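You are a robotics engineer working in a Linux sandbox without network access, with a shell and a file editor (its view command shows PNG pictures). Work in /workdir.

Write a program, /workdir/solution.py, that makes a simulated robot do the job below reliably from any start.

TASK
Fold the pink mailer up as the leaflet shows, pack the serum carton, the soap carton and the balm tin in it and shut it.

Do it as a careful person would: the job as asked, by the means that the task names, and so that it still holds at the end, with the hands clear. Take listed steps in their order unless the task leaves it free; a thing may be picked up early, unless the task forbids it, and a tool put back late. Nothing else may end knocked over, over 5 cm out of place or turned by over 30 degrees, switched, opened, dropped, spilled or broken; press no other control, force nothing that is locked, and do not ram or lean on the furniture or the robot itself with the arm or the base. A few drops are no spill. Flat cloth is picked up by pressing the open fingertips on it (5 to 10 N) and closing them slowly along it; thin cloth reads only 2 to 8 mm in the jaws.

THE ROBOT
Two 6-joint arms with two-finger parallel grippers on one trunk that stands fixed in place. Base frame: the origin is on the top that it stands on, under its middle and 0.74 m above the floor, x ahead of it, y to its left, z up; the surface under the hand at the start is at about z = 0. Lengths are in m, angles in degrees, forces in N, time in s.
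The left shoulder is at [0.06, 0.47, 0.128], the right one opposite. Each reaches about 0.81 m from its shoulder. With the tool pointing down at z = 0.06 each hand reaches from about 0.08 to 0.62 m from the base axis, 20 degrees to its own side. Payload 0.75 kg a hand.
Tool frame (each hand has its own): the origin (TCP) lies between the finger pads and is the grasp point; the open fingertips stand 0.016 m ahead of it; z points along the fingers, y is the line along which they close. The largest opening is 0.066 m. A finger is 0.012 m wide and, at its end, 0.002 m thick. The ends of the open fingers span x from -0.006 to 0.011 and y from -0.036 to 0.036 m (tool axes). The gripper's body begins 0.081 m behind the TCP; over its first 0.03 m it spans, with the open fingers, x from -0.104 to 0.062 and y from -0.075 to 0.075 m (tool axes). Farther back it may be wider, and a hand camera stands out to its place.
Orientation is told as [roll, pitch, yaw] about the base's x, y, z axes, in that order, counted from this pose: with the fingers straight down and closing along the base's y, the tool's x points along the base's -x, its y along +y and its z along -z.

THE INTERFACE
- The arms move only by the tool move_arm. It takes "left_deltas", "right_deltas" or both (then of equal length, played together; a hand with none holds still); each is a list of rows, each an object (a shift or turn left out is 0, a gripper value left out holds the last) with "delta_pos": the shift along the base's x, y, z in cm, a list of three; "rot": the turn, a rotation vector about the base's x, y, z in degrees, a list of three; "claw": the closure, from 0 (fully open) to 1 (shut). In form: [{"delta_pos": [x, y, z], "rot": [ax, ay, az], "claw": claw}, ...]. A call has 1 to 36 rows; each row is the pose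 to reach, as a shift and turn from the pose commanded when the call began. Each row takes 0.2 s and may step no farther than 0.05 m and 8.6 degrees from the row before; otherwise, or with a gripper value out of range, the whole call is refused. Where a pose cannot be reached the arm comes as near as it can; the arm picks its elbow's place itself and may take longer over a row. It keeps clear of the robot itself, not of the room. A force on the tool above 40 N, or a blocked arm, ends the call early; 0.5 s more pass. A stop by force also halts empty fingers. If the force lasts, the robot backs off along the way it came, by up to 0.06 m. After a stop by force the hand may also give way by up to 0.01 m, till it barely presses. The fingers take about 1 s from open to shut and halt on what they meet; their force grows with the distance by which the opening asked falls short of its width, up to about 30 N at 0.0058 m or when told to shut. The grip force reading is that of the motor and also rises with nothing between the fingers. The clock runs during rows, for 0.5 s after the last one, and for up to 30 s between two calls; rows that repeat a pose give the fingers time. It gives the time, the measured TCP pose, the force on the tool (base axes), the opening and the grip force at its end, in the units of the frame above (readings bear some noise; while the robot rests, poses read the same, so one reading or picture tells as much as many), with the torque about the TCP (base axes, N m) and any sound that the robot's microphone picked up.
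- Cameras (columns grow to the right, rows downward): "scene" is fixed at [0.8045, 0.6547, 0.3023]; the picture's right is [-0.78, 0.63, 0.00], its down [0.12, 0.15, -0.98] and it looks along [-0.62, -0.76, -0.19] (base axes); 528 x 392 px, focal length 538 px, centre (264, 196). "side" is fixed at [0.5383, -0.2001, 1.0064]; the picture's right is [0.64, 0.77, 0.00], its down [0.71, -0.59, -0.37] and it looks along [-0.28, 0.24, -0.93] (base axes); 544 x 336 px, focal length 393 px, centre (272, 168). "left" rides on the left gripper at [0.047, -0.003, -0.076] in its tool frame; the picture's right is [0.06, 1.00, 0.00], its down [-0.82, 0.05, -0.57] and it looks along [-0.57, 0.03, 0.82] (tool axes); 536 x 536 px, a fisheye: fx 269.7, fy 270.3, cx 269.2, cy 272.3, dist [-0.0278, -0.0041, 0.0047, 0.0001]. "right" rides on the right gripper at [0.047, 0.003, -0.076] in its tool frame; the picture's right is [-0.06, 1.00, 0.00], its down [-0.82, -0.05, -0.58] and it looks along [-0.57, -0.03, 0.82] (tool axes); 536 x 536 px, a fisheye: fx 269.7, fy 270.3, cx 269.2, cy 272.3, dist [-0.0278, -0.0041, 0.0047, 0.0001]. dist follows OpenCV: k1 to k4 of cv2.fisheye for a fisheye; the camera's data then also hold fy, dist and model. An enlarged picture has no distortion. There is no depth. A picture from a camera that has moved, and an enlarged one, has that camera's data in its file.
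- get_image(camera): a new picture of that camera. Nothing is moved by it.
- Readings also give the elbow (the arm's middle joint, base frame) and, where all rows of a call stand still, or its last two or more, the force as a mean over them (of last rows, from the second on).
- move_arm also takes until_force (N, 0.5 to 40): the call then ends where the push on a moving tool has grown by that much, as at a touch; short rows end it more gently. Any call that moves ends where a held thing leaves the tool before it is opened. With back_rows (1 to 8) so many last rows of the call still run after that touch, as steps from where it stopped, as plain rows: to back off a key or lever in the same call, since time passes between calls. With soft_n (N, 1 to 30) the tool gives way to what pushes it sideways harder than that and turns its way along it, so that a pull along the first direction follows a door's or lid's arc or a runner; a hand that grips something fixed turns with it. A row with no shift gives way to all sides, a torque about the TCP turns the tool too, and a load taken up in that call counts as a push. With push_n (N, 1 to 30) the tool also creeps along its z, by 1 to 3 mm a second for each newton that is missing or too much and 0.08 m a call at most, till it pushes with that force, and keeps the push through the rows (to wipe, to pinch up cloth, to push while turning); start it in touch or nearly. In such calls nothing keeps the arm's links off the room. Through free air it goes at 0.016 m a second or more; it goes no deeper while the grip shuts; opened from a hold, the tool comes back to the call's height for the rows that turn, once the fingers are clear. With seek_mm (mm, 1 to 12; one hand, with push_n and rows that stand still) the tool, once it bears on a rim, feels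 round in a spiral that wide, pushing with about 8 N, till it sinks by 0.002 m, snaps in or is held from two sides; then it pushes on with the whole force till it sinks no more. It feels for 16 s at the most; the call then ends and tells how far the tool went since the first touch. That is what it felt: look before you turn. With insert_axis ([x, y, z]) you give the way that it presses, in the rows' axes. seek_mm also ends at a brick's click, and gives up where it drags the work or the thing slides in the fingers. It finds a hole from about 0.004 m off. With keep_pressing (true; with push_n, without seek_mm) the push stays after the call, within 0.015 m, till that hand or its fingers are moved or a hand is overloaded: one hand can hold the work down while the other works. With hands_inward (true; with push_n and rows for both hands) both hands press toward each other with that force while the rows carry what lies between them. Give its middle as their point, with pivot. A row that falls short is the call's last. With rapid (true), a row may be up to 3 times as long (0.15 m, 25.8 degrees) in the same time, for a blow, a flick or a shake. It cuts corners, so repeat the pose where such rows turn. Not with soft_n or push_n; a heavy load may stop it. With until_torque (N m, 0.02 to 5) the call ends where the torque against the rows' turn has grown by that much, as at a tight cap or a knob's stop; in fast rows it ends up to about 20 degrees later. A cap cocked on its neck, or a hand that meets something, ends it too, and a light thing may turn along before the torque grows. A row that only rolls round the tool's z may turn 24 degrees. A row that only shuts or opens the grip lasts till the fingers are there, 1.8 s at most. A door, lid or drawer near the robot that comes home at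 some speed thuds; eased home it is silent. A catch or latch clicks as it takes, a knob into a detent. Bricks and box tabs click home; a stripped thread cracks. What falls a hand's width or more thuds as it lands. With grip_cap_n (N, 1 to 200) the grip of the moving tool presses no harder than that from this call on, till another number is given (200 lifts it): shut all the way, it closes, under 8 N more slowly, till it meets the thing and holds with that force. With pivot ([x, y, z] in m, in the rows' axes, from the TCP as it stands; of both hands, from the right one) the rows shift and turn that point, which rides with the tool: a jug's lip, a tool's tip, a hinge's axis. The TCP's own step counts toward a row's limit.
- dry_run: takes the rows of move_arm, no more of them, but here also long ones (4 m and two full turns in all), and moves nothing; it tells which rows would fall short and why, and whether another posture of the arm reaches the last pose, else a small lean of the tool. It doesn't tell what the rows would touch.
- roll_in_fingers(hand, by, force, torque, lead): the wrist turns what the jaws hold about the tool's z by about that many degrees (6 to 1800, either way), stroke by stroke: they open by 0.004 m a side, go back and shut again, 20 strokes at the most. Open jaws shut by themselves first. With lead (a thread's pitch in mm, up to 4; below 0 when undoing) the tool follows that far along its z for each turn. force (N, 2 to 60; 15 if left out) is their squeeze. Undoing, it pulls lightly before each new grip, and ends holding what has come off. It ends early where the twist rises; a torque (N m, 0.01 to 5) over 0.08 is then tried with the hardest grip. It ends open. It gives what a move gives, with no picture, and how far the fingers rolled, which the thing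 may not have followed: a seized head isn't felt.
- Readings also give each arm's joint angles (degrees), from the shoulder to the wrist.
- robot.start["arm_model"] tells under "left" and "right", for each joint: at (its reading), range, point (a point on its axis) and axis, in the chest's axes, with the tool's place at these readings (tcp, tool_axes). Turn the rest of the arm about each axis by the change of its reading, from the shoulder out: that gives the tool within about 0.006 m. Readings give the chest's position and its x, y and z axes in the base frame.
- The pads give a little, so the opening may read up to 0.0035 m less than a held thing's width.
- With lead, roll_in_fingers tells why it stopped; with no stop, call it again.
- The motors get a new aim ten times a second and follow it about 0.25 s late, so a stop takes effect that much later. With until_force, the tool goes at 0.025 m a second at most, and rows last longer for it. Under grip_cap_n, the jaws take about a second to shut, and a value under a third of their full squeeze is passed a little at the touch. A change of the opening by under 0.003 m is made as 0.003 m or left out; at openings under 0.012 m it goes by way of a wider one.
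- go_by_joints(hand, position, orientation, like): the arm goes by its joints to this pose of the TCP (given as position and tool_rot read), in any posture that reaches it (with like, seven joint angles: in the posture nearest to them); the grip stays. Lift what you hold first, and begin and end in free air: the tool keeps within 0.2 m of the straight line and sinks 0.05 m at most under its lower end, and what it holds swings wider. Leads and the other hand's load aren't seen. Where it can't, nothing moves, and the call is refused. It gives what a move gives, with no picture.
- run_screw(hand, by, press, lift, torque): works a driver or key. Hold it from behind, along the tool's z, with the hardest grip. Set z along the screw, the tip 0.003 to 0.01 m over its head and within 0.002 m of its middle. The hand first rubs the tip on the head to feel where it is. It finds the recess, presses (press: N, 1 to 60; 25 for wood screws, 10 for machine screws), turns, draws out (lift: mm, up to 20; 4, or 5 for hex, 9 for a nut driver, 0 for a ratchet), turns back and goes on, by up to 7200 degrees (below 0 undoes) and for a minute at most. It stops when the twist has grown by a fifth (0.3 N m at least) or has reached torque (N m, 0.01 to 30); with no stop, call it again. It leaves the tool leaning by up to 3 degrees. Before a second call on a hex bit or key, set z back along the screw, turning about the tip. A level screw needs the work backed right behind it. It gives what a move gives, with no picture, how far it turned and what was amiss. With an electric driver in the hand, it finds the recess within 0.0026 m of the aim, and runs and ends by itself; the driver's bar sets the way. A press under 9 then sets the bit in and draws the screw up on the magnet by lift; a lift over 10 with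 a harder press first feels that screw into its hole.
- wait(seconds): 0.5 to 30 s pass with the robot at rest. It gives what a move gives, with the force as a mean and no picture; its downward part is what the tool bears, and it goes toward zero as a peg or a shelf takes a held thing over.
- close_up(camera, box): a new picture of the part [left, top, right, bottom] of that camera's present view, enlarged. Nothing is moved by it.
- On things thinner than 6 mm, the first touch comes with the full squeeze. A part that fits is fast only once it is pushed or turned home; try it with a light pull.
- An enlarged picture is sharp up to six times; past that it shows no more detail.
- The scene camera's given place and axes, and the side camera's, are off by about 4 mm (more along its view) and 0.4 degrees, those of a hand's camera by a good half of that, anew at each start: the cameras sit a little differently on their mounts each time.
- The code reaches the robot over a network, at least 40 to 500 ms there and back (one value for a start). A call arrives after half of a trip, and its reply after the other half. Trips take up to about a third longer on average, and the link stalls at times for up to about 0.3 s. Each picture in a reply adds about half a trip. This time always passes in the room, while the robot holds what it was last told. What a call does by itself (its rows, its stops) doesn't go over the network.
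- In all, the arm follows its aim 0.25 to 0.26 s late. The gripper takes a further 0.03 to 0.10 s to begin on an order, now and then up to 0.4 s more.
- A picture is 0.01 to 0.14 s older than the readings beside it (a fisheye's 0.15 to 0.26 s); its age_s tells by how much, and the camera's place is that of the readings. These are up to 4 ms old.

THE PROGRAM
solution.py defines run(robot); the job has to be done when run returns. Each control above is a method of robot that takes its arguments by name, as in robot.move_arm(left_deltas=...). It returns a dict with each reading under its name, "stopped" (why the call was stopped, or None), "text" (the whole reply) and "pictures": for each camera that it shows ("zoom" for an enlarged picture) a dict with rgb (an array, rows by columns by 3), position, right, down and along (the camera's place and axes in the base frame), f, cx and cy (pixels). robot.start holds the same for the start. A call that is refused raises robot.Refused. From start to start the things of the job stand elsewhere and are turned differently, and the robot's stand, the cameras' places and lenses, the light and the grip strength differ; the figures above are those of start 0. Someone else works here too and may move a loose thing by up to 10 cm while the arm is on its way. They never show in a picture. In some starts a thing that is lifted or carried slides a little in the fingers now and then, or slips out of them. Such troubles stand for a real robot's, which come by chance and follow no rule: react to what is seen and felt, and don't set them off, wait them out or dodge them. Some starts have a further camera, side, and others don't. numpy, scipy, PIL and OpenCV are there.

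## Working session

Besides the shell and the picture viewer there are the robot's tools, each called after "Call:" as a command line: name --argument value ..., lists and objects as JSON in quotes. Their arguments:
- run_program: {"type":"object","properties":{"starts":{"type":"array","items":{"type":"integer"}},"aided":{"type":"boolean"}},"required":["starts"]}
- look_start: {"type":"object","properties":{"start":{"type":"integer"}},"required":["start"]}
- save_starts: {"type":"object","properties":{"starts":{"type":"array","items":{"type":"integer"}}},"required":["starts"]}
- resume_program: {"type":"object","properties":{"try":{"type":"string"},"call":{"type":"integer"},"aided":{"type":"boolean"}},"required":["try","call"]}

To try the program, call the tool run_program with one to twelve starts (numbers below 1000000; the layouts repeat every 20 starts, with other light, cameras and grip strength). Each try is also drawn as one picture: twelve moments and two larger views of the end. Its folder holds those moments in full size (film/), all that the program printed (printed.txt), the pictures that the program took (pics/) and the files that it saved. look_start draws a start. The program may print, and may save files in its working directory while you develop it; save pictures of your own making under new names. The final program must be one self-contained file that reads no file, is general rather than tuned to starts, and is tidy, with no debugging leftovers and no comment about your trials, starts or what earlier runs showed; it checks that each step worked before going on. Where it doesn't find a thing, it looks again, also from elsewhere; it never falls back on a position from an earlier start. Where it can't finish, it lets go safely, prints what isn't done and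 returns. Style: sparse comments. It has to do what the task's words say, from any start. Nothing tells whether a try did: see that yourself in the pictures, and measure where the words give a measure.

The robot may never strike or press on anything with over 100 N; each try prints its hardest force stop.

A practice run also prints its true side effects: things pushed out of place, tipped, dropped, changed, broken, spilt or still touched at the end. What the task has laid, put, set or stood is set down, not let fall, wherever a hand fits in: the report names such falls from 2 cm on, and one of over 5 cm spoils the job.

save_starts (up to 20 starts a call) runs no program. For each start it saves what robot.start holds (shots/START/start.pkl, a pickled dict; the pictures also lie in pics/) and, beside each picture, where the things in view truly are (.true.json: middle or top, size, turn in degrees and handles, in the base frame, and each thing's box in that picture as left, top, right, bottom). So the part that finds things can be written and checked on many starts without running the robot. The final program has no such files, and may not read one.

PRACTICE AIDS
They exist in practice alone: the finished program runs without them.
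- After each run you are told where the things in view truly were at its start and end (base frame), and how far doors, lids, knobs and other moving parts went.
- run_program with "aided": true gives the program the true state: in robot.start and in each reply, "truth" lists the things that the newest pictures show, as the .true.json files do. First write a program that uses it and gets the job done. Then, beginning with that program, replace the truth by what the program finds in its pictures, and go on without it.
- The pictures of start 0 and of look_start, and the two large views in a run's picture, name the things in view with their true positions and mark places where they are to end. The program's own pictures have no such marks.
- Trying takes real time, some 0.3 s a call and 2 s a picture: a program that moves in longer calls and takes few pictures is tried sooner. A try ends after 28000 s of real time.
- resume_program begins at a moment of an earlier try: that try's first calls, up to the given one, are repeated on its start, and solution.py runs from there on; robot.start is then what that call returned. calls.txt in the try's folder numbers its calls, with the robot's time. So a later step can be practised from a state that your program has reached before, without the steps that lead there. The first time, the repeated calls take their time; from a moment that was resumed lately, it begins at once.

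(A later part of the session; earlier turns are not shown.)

Call:
run_program --starts '[7,12,8,3,1]' --aided true

```text
start 7: the program ran to its end; ended at 646 s after 327 calls; force stops 4, the hardest at 46 N; side effects: none; picture: runs/062_start7/film.png
truly, at the start (base frame, m): pink mailer middle [0.25, -0.119, 0.002], turned 95.0 degrees; serum carton middle [0.215, 0.195, 0.024], turned 114.0 degrees; pink mailer inside top [0.246, -0.119, 0.003], turned 95.0 degrees; soap carton middle [0.278, 0.225, 0.02], turned 107.0 degrees; balm tin middle [0.35, 0.244, 0.02], turned 111.0 degrees; pink mailer right outer wall middle [0.239, 0.009, 0.002], turned to -0.0 degrees (shut 90.0, open 0.0); pink mailer right front ear middle [0.327, 0.009, 0.002], turned to -0.0 degrees (shut 90.0, open 0.0); pink mailer right wall top middle [0.236, 0.043, 0.002], turned to 0.0 degrees (shut 90.0, open 0.0); pink mailer front wall middle [0.339, -0.111, 0.002], turned to 0.0 degrees (shut 90.0, open 0.0); pink mailer right inner wall middle [0.233, 0.076, 0.002], turned to 0.0 degrees (shut 90.0, open 0.0); pink mailer right back ear middle [0.152, -0.006, 0.002], turned to 0.0 degrees (shut 90.0, open 0.0); pink mailer back wall middle [0.161, -0.127, 0.002], turned to -0.0 degrees (shut 90.0, open 0.0); pink mailer left front ear middle [0.349, -0.232, 0.002], turned to -0.0 degrees (shut 90.0, open 0.0); pink mailer left outer wall middle [0.262, -0.248, 0.002], turned to -0.0 degrees (shut 90.0, open 0.0); pink mailer right lid wing middle [0.063, -0.026, 0.002], turned to 0.0 degrees (shut 90.0, open 0.0); order board middle [0.282, 0.222, 0.005], turned 111.0 degrees
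truly, at the end (base frame, m): pink mailer middle [0.29, -0.145, 0.002], turned 90.0 degrees; serum carton middle [0.215, 0.195, 0.024], turned 114.0 degrees; pink mailer inside top [0.286, -0.145, 0.003], turned 90.0 degrees; soap carton middle [0.278, 0.225, 0.02], turned 107.0 degrees; balm tin middle [0.35, 0.244, 0.02], turned 111.0 degrees; pink mailer right inner wall middle [0.289, -0.027, 0.059], turned to 69.2 degrees (shut 90.0, open 0.0); pink mailer right wall top middle [0.289, 0.0, 0.044], turned to 47.7 degrees (shut 90.0, open 0.0); pink mailer right front ear middle [0.323, -0.053, 0.031], turned to 95.1 degrees (shut 90.0, open 0.0); pink mailer right outer wall middle [0.289, -0.023, 0.021], turned to 39.5 degrees (shut 90.0, open 0.0); pink mailer right back ear middle [0.219, -0.052, 0.039], turned to 93.7 degrees (shut 90.0, open 0.0); pink mailer left front ear middle [0.323, -0.238, 0.031], turned to 94.8 degrees (shut 90.0, open 0.0); pink mailer left wall top middle [0.29, -0.308, 0.002], turned to 0.3 degrees (shut 90.0, open 0.0); pink mailer front wall middle [0.349, -0.145, 0.032], turned to 88.6 degrees (shut 90.0, open 0.0); pink mailer left outer wall middle [0.29, -0.274, 0.002], turned to 0.0 degrees (shut 90.0, open 0.0); pink mailer left inner wall middle [0.29, -0.341, 0.002], turned to 0.2 degrees (shut 90.0, open 0.0); pink mailer left back ear middle [0.219, -0.239, 0.039], turned to 92.8 degrees (shut 90.0, open 0.0)
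truly, parts that move: pink mailer right outer wall turns from 90 (shut) to 0 (open) degrees: -0 at the start, -0.1 to 90.5 on the way, 39.5 at the end; pink mailer right front ear turns from 90 (shut) to 0 (open) degrees: -0 at the start, -78.9 to 172 on the way, 95.1 at the end; pink mailer right wall top turns from 90 (shut) to 0 (open) degrees: 0 at the start, 0 to 86.6 on the way, 47.7 at the end; pink mailer front wall turns from 90 (shut) to 0 (open) degrees: 0 at the start, 0 to 161.2 on the way, 88.6 at the end; pink mailer right inner wall turns from 90 (shut) to 0 (open) degrees: 0 at the start, 0 to 120.5 on the way, 69.2 at the end; pink mailer right back ear turns from 90 (shut) to 0 (open) degrees: 0 at the start, 0 to 172 on the way, 93.7 at the end; pink mailer back wall turns from 90 (shut) to 0 (open) degrees: -0 at the start, -0 to 82.2 on the way, 30.8 at the end; pink mailer left front ear turns from 90 (shut) to 0 (open) degrees: -0 at the start, -78.9 to 172 on the way, 94.8 at the end
calibrated 14 [ 254.3 -118.5    5.2] 0.71
Starting this step anew: lift_side stopped in row 1 (left hand): the force on the tool passed its limit at 45 N (the readings are from after the stop); the commanded pose is now the measured one
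Starting this step anew: lift_side stopped in row 1 (left hand): the force on the tool passed its limit at 44 N (the readings are from after the stop); the commanded pose is now the measured one
Starting this step anew: lift_side stopped in row 1 (left hand): the force on the tool passed its limit at 44 N (the readings are from after the stop); the commanded pose is now the measured one
Starting this step anew: lift_side stopped in row 1 (left hand): the force on the tool passed its limit at 46 N (the readings are from after the stop); the commanded pose is now the measured one
STUCK in lift_side_right it did not take

start 12: the program ran to its end; ended at 560 s after 342 calls; force stops 4, the hardest at 46 N; side effects: mailer right inner is still touched; picture: runs/062_start12/film.png
truly, at the start (base frame, m): pink mailer middle [0.264, -0.121, 0.002], turned 105.0 degrees; serum carton middle [0.19, 0.219, 0.024], turned 109.0 degrees; pink mailer inside top [0.26, -0.122, 0.003], turned 105.0 degrees; soap carton middle [0.256, 0.242, 0.02], turned 102.0 degrees; balm tin middle [0.33, 0.255, 0.02], turned 106.0 degrees; pink mailer right outer wall middle [0.23, 0.003, 0.002], turned to -0.0 degrees (shut 90.0, open 0.0); pink mailer front wall middle [0.35, -0.098, 0.002], turned to 0.0 degrees (shut 90.0, open 0.0); pink mailer right front ear middle [0.317, 0.019, 0.002], turned to -0.0 degrees (shut 90.0, open 0.0); pink mailer right wall top middle [0.221, 0.036, 0.002], turned to 0.0 degrees (shut 90.0, open 0.0); pink mailer back wall middle [0.177, -0.145, 0.002], turned to -0.0 degrees (shut 90.0, open 0.0); pink mailer right back ear middle [0.147, -0.027, 0.002], turned to 0.0 degrees (shut 90.0, open 0.0); order board middle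 [0.259, 0.239, 0.005], turned 106.0 degrees; pink mailer right inner wall middle [0.212, 0.068, 0.002], turned to 0.0 degrees (shut 90.0, open 0.0); pink mailer left front ear middle [0.38, -0.215, 0.002], turned to -0.0 degrees (shut 90.0, open 0.0); pink mailer left outer wall middle [0.297, -0.246, 0.002], turned to -0.0 degrees (shut 90.0, open 0.0); pink mailer left back ear middle [0.21, -0.261, 0.002], turned to 0.0 degrees (shut 90.0, open 0.0)
truly, at the end (base frame, m): pink mailer middle [0.299, -0.153, 0.002], turned 90.0 degrees; serum carton middle [0.19, 0.219, 0.024], turned 109.0 degrees; pink mailer inside top [0.295, -0.153, 0.003], turned 90.0 degrees; soap carton middle [0.256, 0.242, 0.02], turned 102.0 degrees; balm tin middle [0.33, 0.255, 0.02], turned 106.0 degrees; pink mailer right inner wall middle [0.299, -0.056, 0.062], turned to 58.7 degrees (shut 90.0, open 0.0); pink mailer right wall top middle [0.299, -0.025, 0.057], turned to 58.5 degrees (shut 90.0, open 0.0); pink mailer right front ear middle [0.332, -0.06, 0.03], turned to 94.3 degrees (shut 90.0, open 0.0); pink mailer right outer wall middle [0.299, -0.039, 0.028], turned to 58.3 degrees (shut 90.0, open 0.0); pink mailer right back ear middle [0.228, -0.063, 0.038], turned to 100.6 degrees (shut 90.0, open 0.0); pink mailer front wall middle [0.358, -0.153, 0.032], turned to 90.6 degrees (shut 90.0, open 0.0); pink mailer back wall middle [0.214, -0.153, 0.017], turned to 29.9 degrees (shut 90.0, open 0.0); pink mailer left front ear middle [0.332, -0.247, 0.03], turned to 93.4 degrees (shut 90.0, open 0.0); pink mailer right lid wing middle [0.137, -0.044, 0.061], turned to 0.1 degrees (shut 90.0, open 0.0); pink mailer left back ear middle [0.228, -0.247, 0.039], turned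 to 91.8 degrees (shut 90.0, open 0.0); pink mailer left outer wall middle [0.299, -0.282, 0.002], turned to 0.0 degrees (shut 90.0, open 0.0)
truly, parts that move: pink mailer right outer wall turns from 90 (shut) to 0 (open) degrees: -0 at the start, -0.1 to 90.4 on the way, 58.3 at the end; pink mailer front wall turns from 90 (shut) to 0 (open) degrees: 0 at the start, 0 to 161.3 on the way, 90.6 at the end; pink mailer right front ear turns from 90 (shut) to 0 (open) degrees: -0 at the start, -78.9 to 172 on the way, 94.3 at the end; pink mailer right wall top turns from 90 (shut) to 0 (open) degrees: 0 at the start, 0 to 99.1 on the way, 58.5 at the end; pink mailer back wall turns from 90 (shut) to 0 (open) degrees: -0 at the start, -0 to 78.5 on the way, 29.9 at the end; pink mailer right back ear turns from 90 (shut) to 0 (open) degrees: 0 at the start, 0 to 172 on the way, 100.6 at the end; pink mailer right inner wall turns from 90 (shut) to 0 (open) degrees: 0 at the start, 0 to 115.9 on the way, 58.7 at the end; pink mailer left front ear turns from 90 (shut) to 0 (open) degrees: -0 at the start, -78.9 to 172 on the way, 93.4 at the end
calibrated 15 [ 266.6 -120.8   15.6] 0.74
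Starting this step anew: lift_side stopped in row 1 (left hand): the force on the tool passed its limit at 43 N (the readings are from after the stop); the commanded pose is now the measured one
Starting this step anew: lift_side stopped in row 1 (left hand): the force on the tool passed its limit at 43 N (the readings are from after the stop); the commanded pose is now the measured one
Starting this step anew: lift_side stopped in row 1 (left hand): the force on the tool passed its limit at 46 N (the readings are from after the stop); the commanded pose is now the measured one
Starting this step anew: lift_side stopped in row 1 (left hand): the force on the tool passed its limit at 40 N (the readings are from after the stop); the commanded pose is now the measured one
STUCK in lift_side_right the left hand cannot reach [309. -48. 140.] [ 65.  57.  11.  -2. 108.  70.]

start 8: the program ran to its end; ended at 698 s after 441 calls; force stops 0; side effects: none; picture: runs/062_start8/film.png
truly, at the start (base frame, m): pink mailer middle [0.251, -0.116, 0.002], turned 67.0 degrees; serum carton middle [0.201, 0.237, 0.024], turned 94.0 degrees; pink mailer inside top [0.247, -0.114, 0.003], turned 67.0 degrees; soap carton middle [0.271, 0.243, 0.02], turned 87.0 degrees; balm tin middle [0.345, 0.236, 0.02], turned 91.0 degrees; order board middle [0.273, 0.239, 0.005], turned 91.0 degrees; pink mailer right outer wall middle [0.3, 0.003, 0.002], turned to -0.0 degrees (shut 90.0, open 0.0); pink mailer right wall top middle [0.313, 0.035, 0.002], turned to 0.0 degrees (shut 90.0, open 0.0); pink mailer right front ear middle [0.379, -0.038, 0.002], turned to -0.0 degrees (shut 90.0, open 0.0); pink mailer front wall middle [0.333, -0.15, 0.002], turned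 to 0.0 degrees (shut 90.0, open 0.0); pink mailer right back ear middle [0.216, 0.03, 0.002], turned to 0.0 degrees (shut 90.0, open 0.0); pink mailer back wall middle [0.168, -0.081, 0.002], turned to -0.0 degrees (shut 90.0, open 0.0); pink mailer right inner wall middle [0.326, 0.065, 0.002], turned to 0.0 degrees (shut 90.0, open 0.0); pink mailer right lid wing middle [0.128, 0.054, 0.002], turned to 0.0 degrees (shut 90.0, open 0.0); pink mailer left outer wall middle [0.201, -0.235, 0.002], turned to -0.0 degrees (shut 90.0, open 0.0); pink mailer lid middle [0.087, -0.048, 0.002], turned to -0.0 degrees (shut 90.0, open 0.0)
truly, at the end (base frame, m): pink mailer middle [0.236, -0.017, 0.002], turned 90.0 degrees; serum carton middle [0.234, -0.069, 0.018], turned 0.0 degrees; pink mailer inside top [0.232, -0.017, 0.003], turned 90.0 degrees; soap carton middle [0.217, 0.027, 0.014], turned 1.0 degrees; balm tin middle [0.259, -0.022, 0.014], turned 21.0 degrees; pink mailer left wall top middle [0.237, -0.112, 0.062], turned to 91.4 degrees (shut 90.0, open 0.0); pink mailer left lid wing middle [0.176, -0.127, 0.121], turned to 0.2 degrees (shut 90.0, open 0.0); pink mailer lid middle [0.175, -0.017, 0.12], turned to -0.2 degrees (shut 90.0, open 0.0); pink mailer left inner wall middle [0.237, -0.108, 0.032], turned to 87.9 degrees (shut 90.0, open 0.0); pink mailer left outer wall middle [0.237, -0.115, 0.032], turned to 89.5 degrees (shut 90.0, open 0.0); pink mailer left front ear middle [0.27, -0.112, 0.031], turned to 89.5 degrees (shut 90.0, open 0.0); pink mailer tuck flap middle [0.174, -0.017, 0.204], turned to -0.0 degrees (shut 90.0, open 0.0); pink mailer left back ear middle [0.203, -0.112, 0.031], turned to 89.5 degrees (shut 90.0, open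 0.0); pink mailer front wall middle [0.295, -0.016, 0.032], turned to 89.2 degrees (shut 90.0, open 0.0); pink mailer back wall middle [0.177, -0.017, 0.032], turned to 89.2 degrees (shut 90.0, open 0.0); pink mailer right wall top middle [0.235, 0.079, 0.062], turned to 92.6 degrees (shut 90.0, open 0.0)
truly, parts that move: pink mailer right outer wall turns from 90 (shut) to 0 (open) degrees: -0 at the start, -0.1 to 90.4 on the way, 89.5 at the end; pink mailer right wall top turns from 90 (shut) to 0 (open) degrees: 0 at the start, 0 to 99 on the way, 92.6 at the end; pink mailer right front ear turns from 90 (shut) to 0 (open) degrees: -0 at the start, -78.6 to 172 on the way, 89.5 at the end; pink mailer front wall turns from 90 (shut) to 0 (open) degrees: 0 at the start, 0 to 161.1 on the way, 89.2 at the end; pink mailer right back ear turns from 90 (shut) to 0 (open) degrees: 0 at the start, 0 to 172 on the way, 89.5 at the end; pink mailer back wall turns from 90 (shut) to 0 (open) degrees: -0 at the start, -0 to 89.2 on the way, 89.2 at the end; pink mailer right inner wall turns from 90 (shut) to 0 (open) degrees: 0 at the start, 0 to 109.7 on the way, 86.8 at the end; pink mailer right lid wing turns from 90 (shut) to 0 (open) degrees: 0 at the start, 0 to 0.2 on the way, 0.1 at the end
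calibrated 15 [ 250.8 -115.   -22.8] 0.97
Starting this step anew: pack the left hand cannot reach [241. -68. 135.] [ 64.  54.  19.  20. 106.  71.]
STUCK in pack_serum the left hand cannot reach [249. -63. 152.] [ 63.  56.  12.  20. 111.  71.]

start 3: the program ran to its end; ended at 766 s after 481 calls; force stops 4, the hardest at 45 N; side effects: none; picture: runs/062_start3/film.png
truly, at the start (base frame, m): pink mailer middle [0.247, -0.126, 0.002], turned 105.0 degrees; serum carton middle [0.191, 0.237, 0.024], turned 98.0 degrees; pink mailer inside top [0.243, -0.127, 0.003], turned 105.0 degrees; soap carton middle [0.26, 0.247, 0.02], turned 91.0 degrees; balm tin middle [0.335, 0.245, 0.02], turned 95.0 degrees; pink mailer right front ear middle [0.302, 0.014, 0.002], turned to -0.0 degrees (shut 90.0, open 0.0); pink mailer front wall middle [0.334, -0.103, 0.002], turned to 0.0 degrees (shut 90.0, open 0.0); order board middle [0.263, 0.243, 0.005], turned 95.0 degrees; pink mailer right outer wall middle [0.215, -0.001, 0.002], turned to -0.0 degrees (shut 90.0, open 0.0); pink mailer right wall top middle [0.206, 0.032, 0.002], turned to 0.0 degrees (shut 90.0, open 0.0); pink mailer right inner wall middle [0.198, 0.064, 0.002], turned to 0.0 degrees (shut 90.0, open 0.0); pink mailer left front ear middle [0.363, -0.221, 0.002], turned to -0.0 degrees (shut 90.0, open 0.0); pink mailer right back ear middle [0.131, -0.031, 0.002], turned to 0.0 degrees (shut 90.0, open 0.0); pink mailer back wall middle [0.16, -0.148, 0.002], turned to -0.0 degrees (shut 90.0, open 0.0); pink mailer left outer wall middle [0.28, -0.251, 0.002], turned to -0.0 degrees (shut 90.0, open 0.0); pink mailer left wall top middle [0.288, -0.283, 0.002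], turned to 0.0 degrees (shut 90.0, open 0.0)
truly, at the end (base frame, m): pink mailer middle [0.298, -0.135, 0.002], turned 94.0 degrees; serum carton middle [0.191, 0.237, 0.024], turned 98.0 degrees; pink mailer inside top [0.294, -0.135, 0.003], turned 94.0 degrees; soap carton middle [0.26, 0.247, 0.02], turned 91.0 degrees; balm tin middle [0.335, 0.245, 0.02], turned 95.0 degrees; pink mailer right inner wall middle [0.289, -0.015, 0.062], turned to 57.6 degrees (shut 90.0, open 0.0); pink mailer right wall top middle [0.287, 0.01, 0.044], turned to 52.2 degrees (shut 90.0, open 0.0); pink mailer right front ear middle [0.324, -0.038, 0.031], turned to 91.5 degrees (shut 90.0, open 0.0); pink mailer right back ear middle [0.231, -0.045, 0.041], turned to 92.9 degrees (shut 90.0, open 0.0); pink mailer right outer wall middle [0.289, -0.013, 0.021], turned to 39.4 degrees (shut 90.0, open 0.0); pink mailer left front ear middle [0.338, -0.225, 0.031], turned to 93.6 degrees (shut 90.0, open 0.0); pink mailer right lid wing middle [0.149, -0.035, 0.088], turned to -1.2 degrees (shut 90.0, open 0.0); pink mailer front wall middle [0.357, -0.13, 0.032], turned to 88.6 degrees (shut 90.0, open 0.0); pink mailer left wall top middle [0.309, -0.297, 0.002], turned to -0.0 degrees (shut 90.0, open 0.0); pink mailer left back ear middle [0.245, -0.233, 0.041], turned to 91.9 degrees (shut 90.0, open 0.0); pink mailer left inner wall middle [0.312, -0.33, 0.002], turned to -0.1 degrees (shut 90.0, open 0.0)
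truly, parts that move: pink mailer right front ear turns from 90 (shut) to 0 (open) degrees: -0 at the start, -78.7 to 172 on the way, 91.5 at the end; pink mailer front wall turns from 90 (shut) to 0 (open) degrees: 0 at the start, 0 to 161.2 on the way, 88.6 at the end; pink mailer right outer wall turns from 90 (shut) to 0 (open) degrees: -0 at the start, -0.1 to 92.3 on the way, 39.4 at the end; pink mailer right wall top turns from 90 (shut) to 0 (open) degrees: 0 at the start, 0 to 99.4 on the way, 52.2 at the end; pink mailer right inner wall turns from 90 (shut) to 0 (open) degrees: 0 at the start, 0 to 110.7 on the way, 57.6 at the end; pink mailer left front ear turns from 90 (shut) to 0 (open) degrees: -0 at the start, -78.7 to 172 on the way, 93.6 at the end; pink mailer right back ear turns from 90 (shut) to 0 (open) degrees: 0 at the start, 0 to 172 on the way, 92.9 at the end; pink mailer back wall turns from 90 (shut) to 0 (open) degrees: -0 at the start, -0 to 92.3 on the way, 46.9 at the end
calibrated 15 [ 247.3 -129.4   14.1] 0.63
Starting this step anew: close_side the back wall did not rise
Starting this step anew: close_side the back wall did not rise
Starting this step anew: lift_side stopped in row 1 (left hand): the force on the tool passed its limit at 40 N (the readings are from after the stop); the commanded pose is now the measured one
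Starting this step anew: lift_side stopped in row 1 (left hand): the force on the tool passed its limit at 43 N (the readings are from after the stop); the commanded pose is now the measured one
Starting this step anew: lift_side stopped in row 1 (left hand): the force on the tool passed its limit at 41 N (the readings are from after the stop); the commanded pose is now the measured one
Starting this step anew: lift_side stopped in row 1 (left hand): the force on the tool passed its limit at 45 N (the readings are from after the stop); the commanded pose is now the measured one
STUCK in lift_side_right it did not take

start 1: the program ran to its end; ended at 489 s after 254 calls; force stops 0; side effects: mailer left back ear is still touched; picture: runs/062_start1/film.png
truly, at the start (base frame, m): pink mailer middle [0.293, -0.135, 0.002], turned 83.0 degrees; serum carton middle [0.199, 0.258, 0.024], turned 79.0 degrees; pink mailer inside top [0.289, -0.134, 0.003], turned 83.0 degrees; soap carton middle [0.268, 0.245, 0.02], turned 72.0 degrees; balm tin middle [0.338, 0.22, 0.02], turned 76.0 degrees; pink mailer right front ear middle [0.396, -0.026, 0.002], turned to -0.0 degrees (shut 90.0, open 0.0); pink mailer right outer wall middle [0.31, -0.007, 0.002], turned to -0.0 degrees (shut 90.0, open 0.0); pink mailer right wall top middle [0.314, 0.027, 0.002], turned to 0.0 degrees (shut 90.0, open 0.0); pink mailer front wall middle [0.382, -0.146, 0.002], turned to 0.0 degrees (shut 90.0, open 0.0); pink mailer right inner wall middle [0.318, 0.06, 0.002], turned to 0.0 degrees (shut 90.0, open 0.0); pink mailer right back ear middle [0.221, -0.003, 0.002], turned to 0.0 degrees (shut 90.0, open 0.0); pink mailer back wall middle [0.204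, -0.123, 0.002], turned to -0.0 degrees (shut 90.0, open 0.0); pink mailer left front ear middle [0.365, -0.266, 0.002], turned to -0.0 degrees (shut 90.0, open 0.0); pink mailer left outer wall middle [0.276, -0.263, 0.002], turned to -0.0 degrees (shut 90.0, open 0.0); pink mailer right lid wing middle [0.13, -0.003, 0.002], turned to 0.0 degrees (shut 90.0, open 0.0); pink mailer lid middle [0.117, -0.112, 0.002], turned to -0.0 degrees (shut 90.0, open 0.0)
truly, at the end (base frame, m): pink mailer middle [0.289, -0.125, 0.002], turned 88.0 degrees; serum carton middle [0.199, 0.258, 0.024], turned 79.0 degrees; pink mailer inside top [0.285, -0.125, 0.004], turned 88.0 degrees; soap carton middle [0.268, 0.245, 0.02], turned 72.0 degrees; balm tin middle [0.338, 0.22, 0.02], turned 76.0 degrees; pink mailer left back ear middle [0.252, -0.218, 0.033], turned to 91.6 degrees (shut 90.0, open 0.0); pink mailer left front ear middle [0.32, -0.219, 0.031], turned to 94.4 degrees (shut 90.0, open 0.0); pink mailer left outer wall middle [0.286, -0.254, 0.002], turned to 1.0 degrees (shut 90.0, open 0.0); pink mailer right inner wall middle [0.292, -0.02, 0.064], turned to 66.1 degrees (shut 90.0, open 0.0); pink mailer right wall top middle [0.293, 0.01, 0.054], turned to 49.4 degrees (shut 90.0, open 0.0); pink mailer left wall top middle [0.285, -0.288, 0.002], turned to 0.2 degrees (shut 90.0, open 0.0); pink mailer right front ear middle [0.325, -0.031, 0.032], turned to 89.3 degrees (shut 90.0, open 0.0); pink mailer right lid wing middle [0.225, -0.014, 0.122], turned to 0.1 degrees (shut 90.0, open 0.0); pink mailer right outer wall middle [0.293, -0.008, 0.027], turned to 51.3 degrees (shut 90.0, open 0.0); pink mailer right back ear middle [0.257, -0.028,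 0.034], turned to 88.0 degrees (shut 90.0, open 0.0); pink mailer back wall middle [0.228, -0.124, 0.033], turned to 85.8 degrees (shut 90.0, open 0.0)
truly, parts that move: pink mailer right front ear turns from 90 (shut) to 0 (open) degrees: -0 at the start, -78.9 to 172 on the way, 89.3 at the end; pink mailer right outer wall turns from 90 (shut) to 0 (open) degrees: -0 at the start, -0.1 to 90.5 on the way, 51.3 at the end; pink mailer right wall top turns from 90 (shut) to 0 (open) degrees: 0 at the start, 0 to 88.4 on the way, 49.4 at the end; pink mailer front wall turns from 90 (shut) to 0 (open) degrees: 0 at the start, 0 to 161.3 on the way, 89.3 at the end; pink mailer right inner wall turns from 90 (shut) to 0 (open) degrees: 0 at the start, -0.1 to 120.4 on the way, 66.1 at the end; pink mailer right back ear turns from 90 (shut) to 0 (open) degrees: 0 at the start, 0 to 172 on the way, 88 at the end; pink mailer back wall turns from 90 (shut) to 0 (open) degrees: -0 at the start, -0 to 85.8 on the way, 85.8 at the end; pink mailer left front ear turns from 90 (shut) to 0 (open) degrees: -0 at the start, -78.9 to 172 on the way, 94.4 at the end
calibrated 15 [ 289.8 -137.7   -7.5] 1.12
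Starting this step anew: close_side the left hand cannot reach [304. -36.  89.] [ 59.  59.  18.  11. 109. 135.]
STUCK in close_side_left the left hand cannot reach [299. -33. 154.] [ 63.  55.  12.   2. 114.  59.]
```

```bash
cd /workdir; for s in 7 12 1 8; do echo S$s; ./tr "'062_start$s',150,330" | grep "^[0-9]* c[lr][eo][as][se][e_]_\?side\|^[0-9]* crease_side\| see " | grep -v "settle\|rise\|land:59[01]\|see:\|raise_side:" | awk '/crease_top\/along/{f=1} f' | head -26 | sed -e 's/close_side\///;s/crease_side\///' | cut -c1-215; done
```

```text
S7
229 crease_top/along_side:586 |L [6 68 98] d[-2.5 0.1 0.2] F[0 4 0] P[0 -3 -1] w66.1 |R [-22 -38 4] d[0.1 -0.2 -0.1] F[0 -2 28] P[0 2 -24] w0.0 ou+=90
230 crease_top/along_side:586 |L [5 56 78] d[-3.5 -1.2 -12.3] F[1 -1 10] P[0 -4 -14] w65.0 |R [-22 -38 4] d[0.1 -0.2 -0.1] F[1 -2 28] P[0 3 -24] w0.0 to+=74 in+=55 ou+=86 frea+=89
231 crease_top/along_side:586 |L [5 52 65] d[-3. 0.2 -3.3] F[-1 -8 16] P[0 9 -12] w63.5 |R [-22 -37 4] d[0.2 -0.1 -0.1] F[-1 7 35] P[0 -7 -24] w0.0 to+=87 front=84
232 crease_top/along_side:586 |L [7 125 69] d[-0.7 0. 0.2] F[2 -3 1] P[0 0 0] w66.1 |R [-22 -38 4] d[0.1 -0.2 -0.1] F[0 -2 35] P[0 0 -24] w0.0 in+=32 to+=47 ou+=41
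233 crease_top:719 |L [6 185 138] d[-2.4 0.1 -0.8] F[2 -2 0] P[0 0 0] w66.1
236    see [ 273.5 -128.5    4.1] 
241    see [ 272.7 -129.4    4. ] 
243 take_back_ear:673 |R [-77 -92 89] d[-0.7 2.5 -0.9] F[0 1 1] P[0 0 0] w23.4
244 take_back_ear:674 |R [-77 -95 40] d[-0.5 -0.3 0.4] F[-1 1 1] P[0 0 0] w23.4
245 take_back_ear:676 |R [-76 -94 39] d[-0.3 0.1 -0.3] F[0 0 3] P[0 0 0] w1.8 baea-=90
246 raise_back_wall:679 |R [-22 -93 24] d[-1.6 1.7 7.7] F[0 0 13] P[0 0 -8] w1.8 back=82
247 raise_back_wall:679 |R [-24 -87 26] d[-3.8 7.7 9.6] F[-8 -3 26] P[0 0 -8] w2.2 M[3.5 4. -0.9] baea-=94 frea-=101 back=79 front=87
249    see [ 277.2 -125.2    2.5] 
251 roll_side:733 |L [10 172 51] d[1.6 -1. -0.2] F[0 0 2] P[0 0 0] w49.0
252 roll_side:734 |L [10 116 55] d[1.6 -1.8 3.8] F[-1 3 1] P[0 -1 1] w49.0 to+=58 in+=35 ou+=63
253 roll_side:735 |L [9 83 70] d[0.9 -0.3 1.7] F[-1 9 2] P[0 -3 0] w49.3 to+=48 in+=32 ou+=90 frea+=91
254 roll_side:736 |L [11 75 58] d[2.7 -0.7 1.9] F[-2 3 0] P[0 -2 0] w59.2 frea+=95
255 roll_side/along_side:586 |L [11 83 34] d[2.8 1.4 -1.7] F[-2 2 2] P[0 3 -3] w38.3 |R [-26 -90 26] d[-3.4 8.5 9.6] F[-5 5 24] P[0 -2 -8] w2.2 in+=79 to+=63 ou+=88 baea+=89
256 roll_side:738 |L [10 82 8] d[1.7 1.1 -6.8] F[0 -1 2] P[0 0 -3] w38.5 in+=95 frea+=92 to+=56
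257 roll_side:739 |L [10 94 4] d[1.5 -0.5 -8.8] F[4 -9 0] P[0 0 -5] w8.5 ou+=90 in+=120 frea+=90 to+=59 frea-=102 back=82
258 leave_side:743 |L [9 97 5] d[1.1 1.6 -8.4] F[2 -5 -2] P[0 0 -4] w13.0
259 leave_side:744 |L [9 97 7] d[0.9 1.6 -5.7] F[1 -4 -1] P[0 0 0] w24.1 M[3. 0.8 -1.2] in+=118 to+=56
260 leave_side:745 |L [7 93 83] d[-0.7 -2.2 -1.9] F[0 0 0] P[0 0 0] w23.9 M[3.7 0.8 -1.4] in+=69 ou-=2 to+=45 ou+=52 baea+=86
261 seat_side:750 |L [15 90 91] d[0.5 -0.7 1. ] F[-2 5 -1] P[0 0 0] w0.0 M[4. 0.7 -1.6]
262 seat_side:751 |L [15 90 72] d[1.2 -1.1 -0.1] F[2 -5 2] P[0 0 0] w0.0 M[4. 0.4 -1.7] in+=70 to+=46
266 seat_side:753 |L [12 88 67] d[-1.5 -2.7 1.9] F[3 -6 28] P[0 0 -20] w0.0 M[5. 0.4 -1.7] in+=77 to+=40 ou+=54 baea+=93
S12
244 crease_top/along_side:586 |L [6 67 96] d[-1.8 -0.1 -1.4] F[0 3 0] P[0 -3 -1] w65.9 |R [-24 -37 4] d[0.1 -0.2 -0.1] F[0 -1 28] P[0 2 -24] w0.0 ou+=90
245 crease_top/along_side:586 |L [6 57 78] d[-2. 0.3 -12. ] F[0 2 13] P[0 -4 -14] w64.6 |R [-25 -37 4] d[0. -0.2 -0.2] F[-1 -3 29] P[0 3 -24] w0.0 to+=82 in+=49 ou+=86 frea+=89
246 crease_top/along_side:586 |L [6 53 65] d[-1.8 1. -3.4] F[-2 -4 19] P[0 9 -12] w64.0 |R [-24 -37 4] d[0.1 -0.1 -0.2] F[1 7 34] P[0 -7 -24] w0.0 to+=99 in+=45 ou+=89
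247 crease_top/along_side:586 |L [6 124 66] d[-1.8 -0.8 -3.1] F[0 -2 -1] P[0 0 0] w65.9 |R [-24 -37 4] d[0.1 -0.2 -0.2] F[1 0 31] P[0 0 -24] w0.0 in+=31 to+=55 ou+=42
248 crease_top:719 |L [6 184 137] d[-1.6 -1. -1.9] F[1 -3 1] P[0 0 0] w65.9
251    see [ 275.  -130.5    4.5] 
256    see [ 274.5 -131.5    4.3] 
258 take_back_ear:673 |R [-77 -95 89] d[-0.7 -0.2 -0.9] F[0 0 1] P[0 0 0] w23.4
259 take_back_ear:674 |R [-77 -95 39] d[-0.6 -0.8 -0.1] F[0 0 1] P[0 0 0] w23.4
263 take_back_ear:676 |R [-75 -94 41] d[1. 0.7 1.7] F[0 0 0] P[0 0 0] w1.9 baea-=90
264 raise_back_wall:679 |R [-24 -94 23] d[-3.6 0.7 6.9] F[-4 -1 12] P[0 0 -8] w1.9 back=78
265 raise_back_wall:679 |R [-26 -88 25] d[-5.4 6.8 8.9] F[-8 -1 24] P[0 0 -8] w1.9 M[3.6 2. -1.7] baea-=95 frea-=100 back=76 front=90
267    see [ 278.1 -129.5    2.6] 
269 roll_side:733 |L [9 173 52] d[0.6 -0.3 1. ] F[0 -1 1] P[0 0 0] w50.6
270 roll_side:734 |L [9 117 55] d[0.8 -0.9 3.5] F[-2 3 0] P[0 -1 1] w50.6 to+=62 ou+=61
271 roll_side:735 |L [8 82 71] d[-0.4 -0.7 3.1] F[-1 5 0] P[0 -3 0] w50.6 to+=54 ou+=90 baea+=96
272 roll_side:736 |L [9 76 60] d[1.5 0.3 3.9] F[-1 5 1] P[0 -2 0] w57.9
273 roll_side/along_side:586 |L [11 83 37] d[2.6 0.9 2.1] F[-1 2 6] P[0 3 -3] w38.1 |R [-25 -90 25] d[-4.5 7.3 8.6] F[-5 4 22] P[0 -2 -8] w1.9 in+=90 to+=46 ou+=88 baea+=89
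274 roll_side:738 |L [11 80 25] d[3.1 -0.1 10.4] F[0 3 14] P[0 0 -3] w39.4 in+=102 to+=40
275 roll_side:739 |L [11 87 25] d[3.1 -8. 11.9] F[5 -12 8] P[0 0 -5] w24.3 in+=114 to+=43
276 leave_side:743 |L [11 90 25] d[3. -4.9 11.8] F[2 -5 7] P[0 0 -4] w18.6 in+=116 baea-=96 to+=48 frea-=101 back=78
277 leave_side:744 |L [11 87 26] d[2.6 -7.8 13.2] F[2 -8 0] P[0 0 0] w25.3 in+=111 to+=45
278 leave_side:745 |L [7 95 72] d[-0.6 0.4 -12.7] F[-1 2 -2] P[0 0 0] w23.0 |R [-25 -89 24] d[-4.3 7.9 7.8] F[-1 0 6] P[0 -2 -8] w1.9 M[3.7 1. -1.2] in+=64 to+=50 ou+=56 baea+=86 STOP stopped in row 3 (left hand): t
279 leave_side:745 |L [9 91 96] d[0.7 -3.7 11.1] F[-1 0 -1] P[0 0 0] w23.0 |R [-25 -89 24] d[-3.6 7.4 7.8] F[-5 4 15] P[0 -2 -8] w1.9 M[4.9 0.9 -1.4] ou+=51
280 seat_side/jump:180 M[5.2 0.7 -1.3]
281 seat_side:750 |L [13 90 91] d[-0.6 -0.5 1.2] F[-1 1 0] P[0 0 0] w0.0 M[6.2 0.3 -1.9] baea-=95
S1
221 crease_top/along_side:586 |L [6 66 96] d[-1.9 -1.2 -1.1] F[-2 4 1] P[0 -3 -1] w66.0 |R [-23 -38 4] d[-0.1 -0.6 -0.2] F[1 -1 29] P[0 2 -24] w0.0 to+=3 ou+=90
222 crease_top/along_side:586 |L [5 56 76] d[-2.7 -1. -13.6] F[0 2 11] P[0 -4 -14] w64.9 |R [-23 -38 4] d[-0.1 -0.6 -0.3] F[1 0 29] P[0 3 -24] w0.0 to+=81 in+=49 ou+=86 frea+=89
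223 crease_top/along_side:586 |L [5 53 64] d[-2.7 0.6 -4.6] F[-2 -7 17] P[0 9 -12] w63.9 |R [-23 -39 3] d[0.1 -0.8 -0.4] F[2 9 33] P[0 -7 -24] w0.0 to+=88 in+=55 ou+=88
224 crease_top/along_side:586 |L [6 124 66] d[-1.9 -1. -2.7] F[2 -2 0] P[0 0 0] w66.0 |R [-23 -38 4] d[-0.1 -0.6 -0.3] F[1 1 29] P[0 0 -24] w0.0 in+=31 to+=49 ou+=37
225 crease_top:719 |L [6 184 136] d[-1.7 -0.6 -2.7] F[2 -2 0] P[0 0 0] w66.0
228    see [ 280.6 -129.3    1. ] 
233    see [ 280.3 -130.     0.9] 
235 take_back_ear:673 |R [-76 -95 90] d[0.4 -0.7 0.6] F[1 -1 2] P[0 0 0] w24.1
236 take_back_ear:674 |R [-76 -95 39] d[-0.5 -0.6 -0.1] F[0 1 1] P[0 0 0] w24.1
238 take_back_ear:676 |R [-75 -93 40] d[1.3 1.2 0.8] F[0 -1 0] P[0 0 0] w1.7 baea-=90
239 raise_back_wall:679 |R [-26 -95 22] d[-5.4 -0.4 6. ] F[-6 -2 14] P[0 0 -8] w1.7 back=79
240 raise_back_wall:679 |R [-26 -86 23] d[-5.9 8. 6.7] F[-6 0 22] P[0 0 -8] w2.0 M[6.2 2.5 -3.6] baea-=96 frea-=102 back=77 front=89
242    see [ 286.6 -127.1   -3. ] 
244 roll_side:733 |L [9 174 52] d[0.9 1.2 0.8] F[1 0 0] P[0 0 0] w50.3
245 roll_side:734 |L [9 117 55] d[0.7 -0.6 3.8] F[-2 2 2] P[0 -1 1] w50.3 to+=60 in+=34 ou+=62
246 roll_side:735 |L [8 82 70] d[-0.4 -0.7 2.4] F[-2 8 2] P[0 -3 0] w50.7 to+=49 in+=31 ou+=90
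247 roll_side:736 |L [10 75 59] d[2.2 -0.6 3. ] F[-1 4 1] P[0 -2 0] w58.8
248 roll_side/along_side:586 |L [11 84 34] d[3.1 1.9 -1.4] F[-2 3 3] P[0 3 -3] w37.7 |R [-25 -92 23] d[-5.4 6.4 6.2] F[-5 3 23] P[0 -2 -8] w2.0 M[2.6 -1. -0.9] in+=86 to+=54 ou+=88 frea-=94 baea+=89
249 roll_side:738 |L [8 82 11] d[-0.4 1.2 -3.6] F[1 -2 2] P[0 0 -3] w37.7 in+=96 baea-=94 back=79
250 roll_side:739 |L [3 96 4] d[-5.1 0.7 -9.3] F[-1 -4 0] P[0 0 -5] w8.2 ou+=90 in+=120 to+=59 back=82
251 leave_side:743 |L [3 97 4] d[-4.9 1.6 -8.9] F[0 -3 -1] P[0 0 -4] w12.6 in+=112 baea-=92 to+=68 back=84
252 leave_side:744 |L [3 97 6] d[-4.6 2.1 -7.2] F[0 -1 -2] P[0 0 0] w24.5 in+=106
253 leave_side:745 |L [7 95 84] d[-0.6 -0.1 -0.9] F[1 -1 0] P[0 0 0] w24.5 M[-0.3 -0.9 1.3] in+=66 to+=49 ou+=52
S8
248 crease_top/along_side:586 |L [6 68 100] d[-2. 0.3 2.3] F[0 3 1] P[0 -3 -1] w66.0 |R [-24 -39 4] d[-0.1 -0.3 -0.2] F[1 -1 28] P[0 2 -24] w0.0 in+=33 ou+=88
249 crease_top/along_side:586 |L [3 57 79] d[-4.8 0.1 -11.2] F[2 0 9] P[0 -4 -14] w65.2 |R [-24 -39 4] d[-0.2 -0.2 -0.2] F[0 -2 31] P[0 3 -24] w0.0 to+=87 in+=43 frea+=92
250 crease_top/along_side:586 |L [3 55 67] d[-4.6 2.7 -1.8] F[-3 -3 17] P[0 9 -12] w64.5 |R [-24 -39 4] d[-0.2 -0.2 -0.3] F[2 8 33] P[0 -7 -24] w0.0 to+=99 in+=47 frea+=89
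251 crease_top/along_side:586 |L [6 125 70] d[-2.4 0.4 1.3] F[2 -3 0] P[0 0 0] w66.0 |R [-24 -39 4] d[-0.1 -0.2 -0.2] F[1 1 31] P[0 0 -24] w0.0 in+=32 to+=56 ou+=44
252 crease_top:719 |L [5 185 139] d[-2.5 0.1 -0.1] F[1 -2 -1] P[0 0 0] w66.0
255    see [ 278.3 -127.1    1.9] 
260    see [ 277.4 -128.1    1.8] 
262 take_back_ear:673 |R [-77 -95 89] d[-0.6 -0.4 -0.9] F[0 1 2] P[0 0 0] w24.0
263 take_back_ear:674 |R [-76 -94 38] d[-0.5 0.2 -1.1] F[0 0 1] P[0 0 0] w24.0
267 take_back_ear:676 |R [-75 -95 40] d[1.4 -0.8 1. ] F[0 -1 -1] P[0 0 0] w1.8 baea-=91
268 raise_back_wall:679 |R [-27 -96 22] d[-6.9 -1.9 5.9] F[-4 -2 10] P[0 0 -8] w1.8 M[-4.2 -2.5 0.3] back=79
269 raise_back_wall:679 |R [-24 -97 18] d[-4.2 -2.1 1.1] F[-3 -3 10] P[0 0 -8] w1.8 M[-4.2 -2.5 0.3] back=87
271    see [ 273.2 -130.6    2. ] 
273 roll_side:733 |L [8 175 52] d[0.2 2.2 0.8] F[0 -1 1] P[0 0 0] w49.4
274 roll_side:734 |L [9 116 54] d[1.3 -2. 2.9] F[-1 3 1] P[0 -1 1] w49.4 to+=63 ou+=62
275 roll_side:735 |L [9 83 71] d[1.2 0.1 2.5] F[0 5 1] P[0 -3 0] w49.6 to+=56 ou+=90
276 roll_side:736 |L [11 75 59] d[3.1 -0.5 3.4] F[-1 5 2] P[0 -2 0] w58.4 frea+=91
277 roll_side/along_side:586 |L [12 85 31] d[3.7 3.3 -4.3] F[-1 3 0] P[0 3 -3] w38.1 |R [-19 -94 17] d[-2.8 -2.3 0.5] F[-4 -1 9] P[0 -2 -8] w1.8 in+=62 to+=82 ou+=87 frea+=89 baea+=89
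278 roll_side:738 |L [9 83 9] d[0.7 2.6 -5.5] F[0 0 2] P[0 0 -3] w38.0 in+=56 to+=98
279 roll_side:739 |L [5 96 3] d[-2.7 0.9 -9.6] F[0 -4 0] P[0 0 -5] w8.4 ou+=90 in+=110 to+=70
280 leave_side:743 |L [5 98 4] d[-3. 2.9 -9.1] F[2 -6 -1] P[0 0 -4] w12.5 in+=103 to+=78
281 leave_side:744 |L [7 96 11] d[-1.3 1. -2.4] F[2 -3 -1] P[0 0 0] w23.5 in+=101
282 leave_side:745 |L [10 94 86] d[1.6 -1.2 0.7] F[-1 0 -1] P[0 0 0] w23.5
283 seat_side:750 |L [14 90 92] d[-0. -0.6 1.5] F[-3 4 -1] P[0 0 0] w0.0 to+=79
284 seat_side:751 |L [13 91 69] d[-0.5 0.2 -3.2] F[2 -5 0] P[0 0 0] w0.0
288 seat_side:753 |L [14 91 63] d[-0.3 -0.2 -1.9] F[2 -6 24] P[0 0 -20] w0.0 to+=93 baea-=89 in+=87 CLICK2
```

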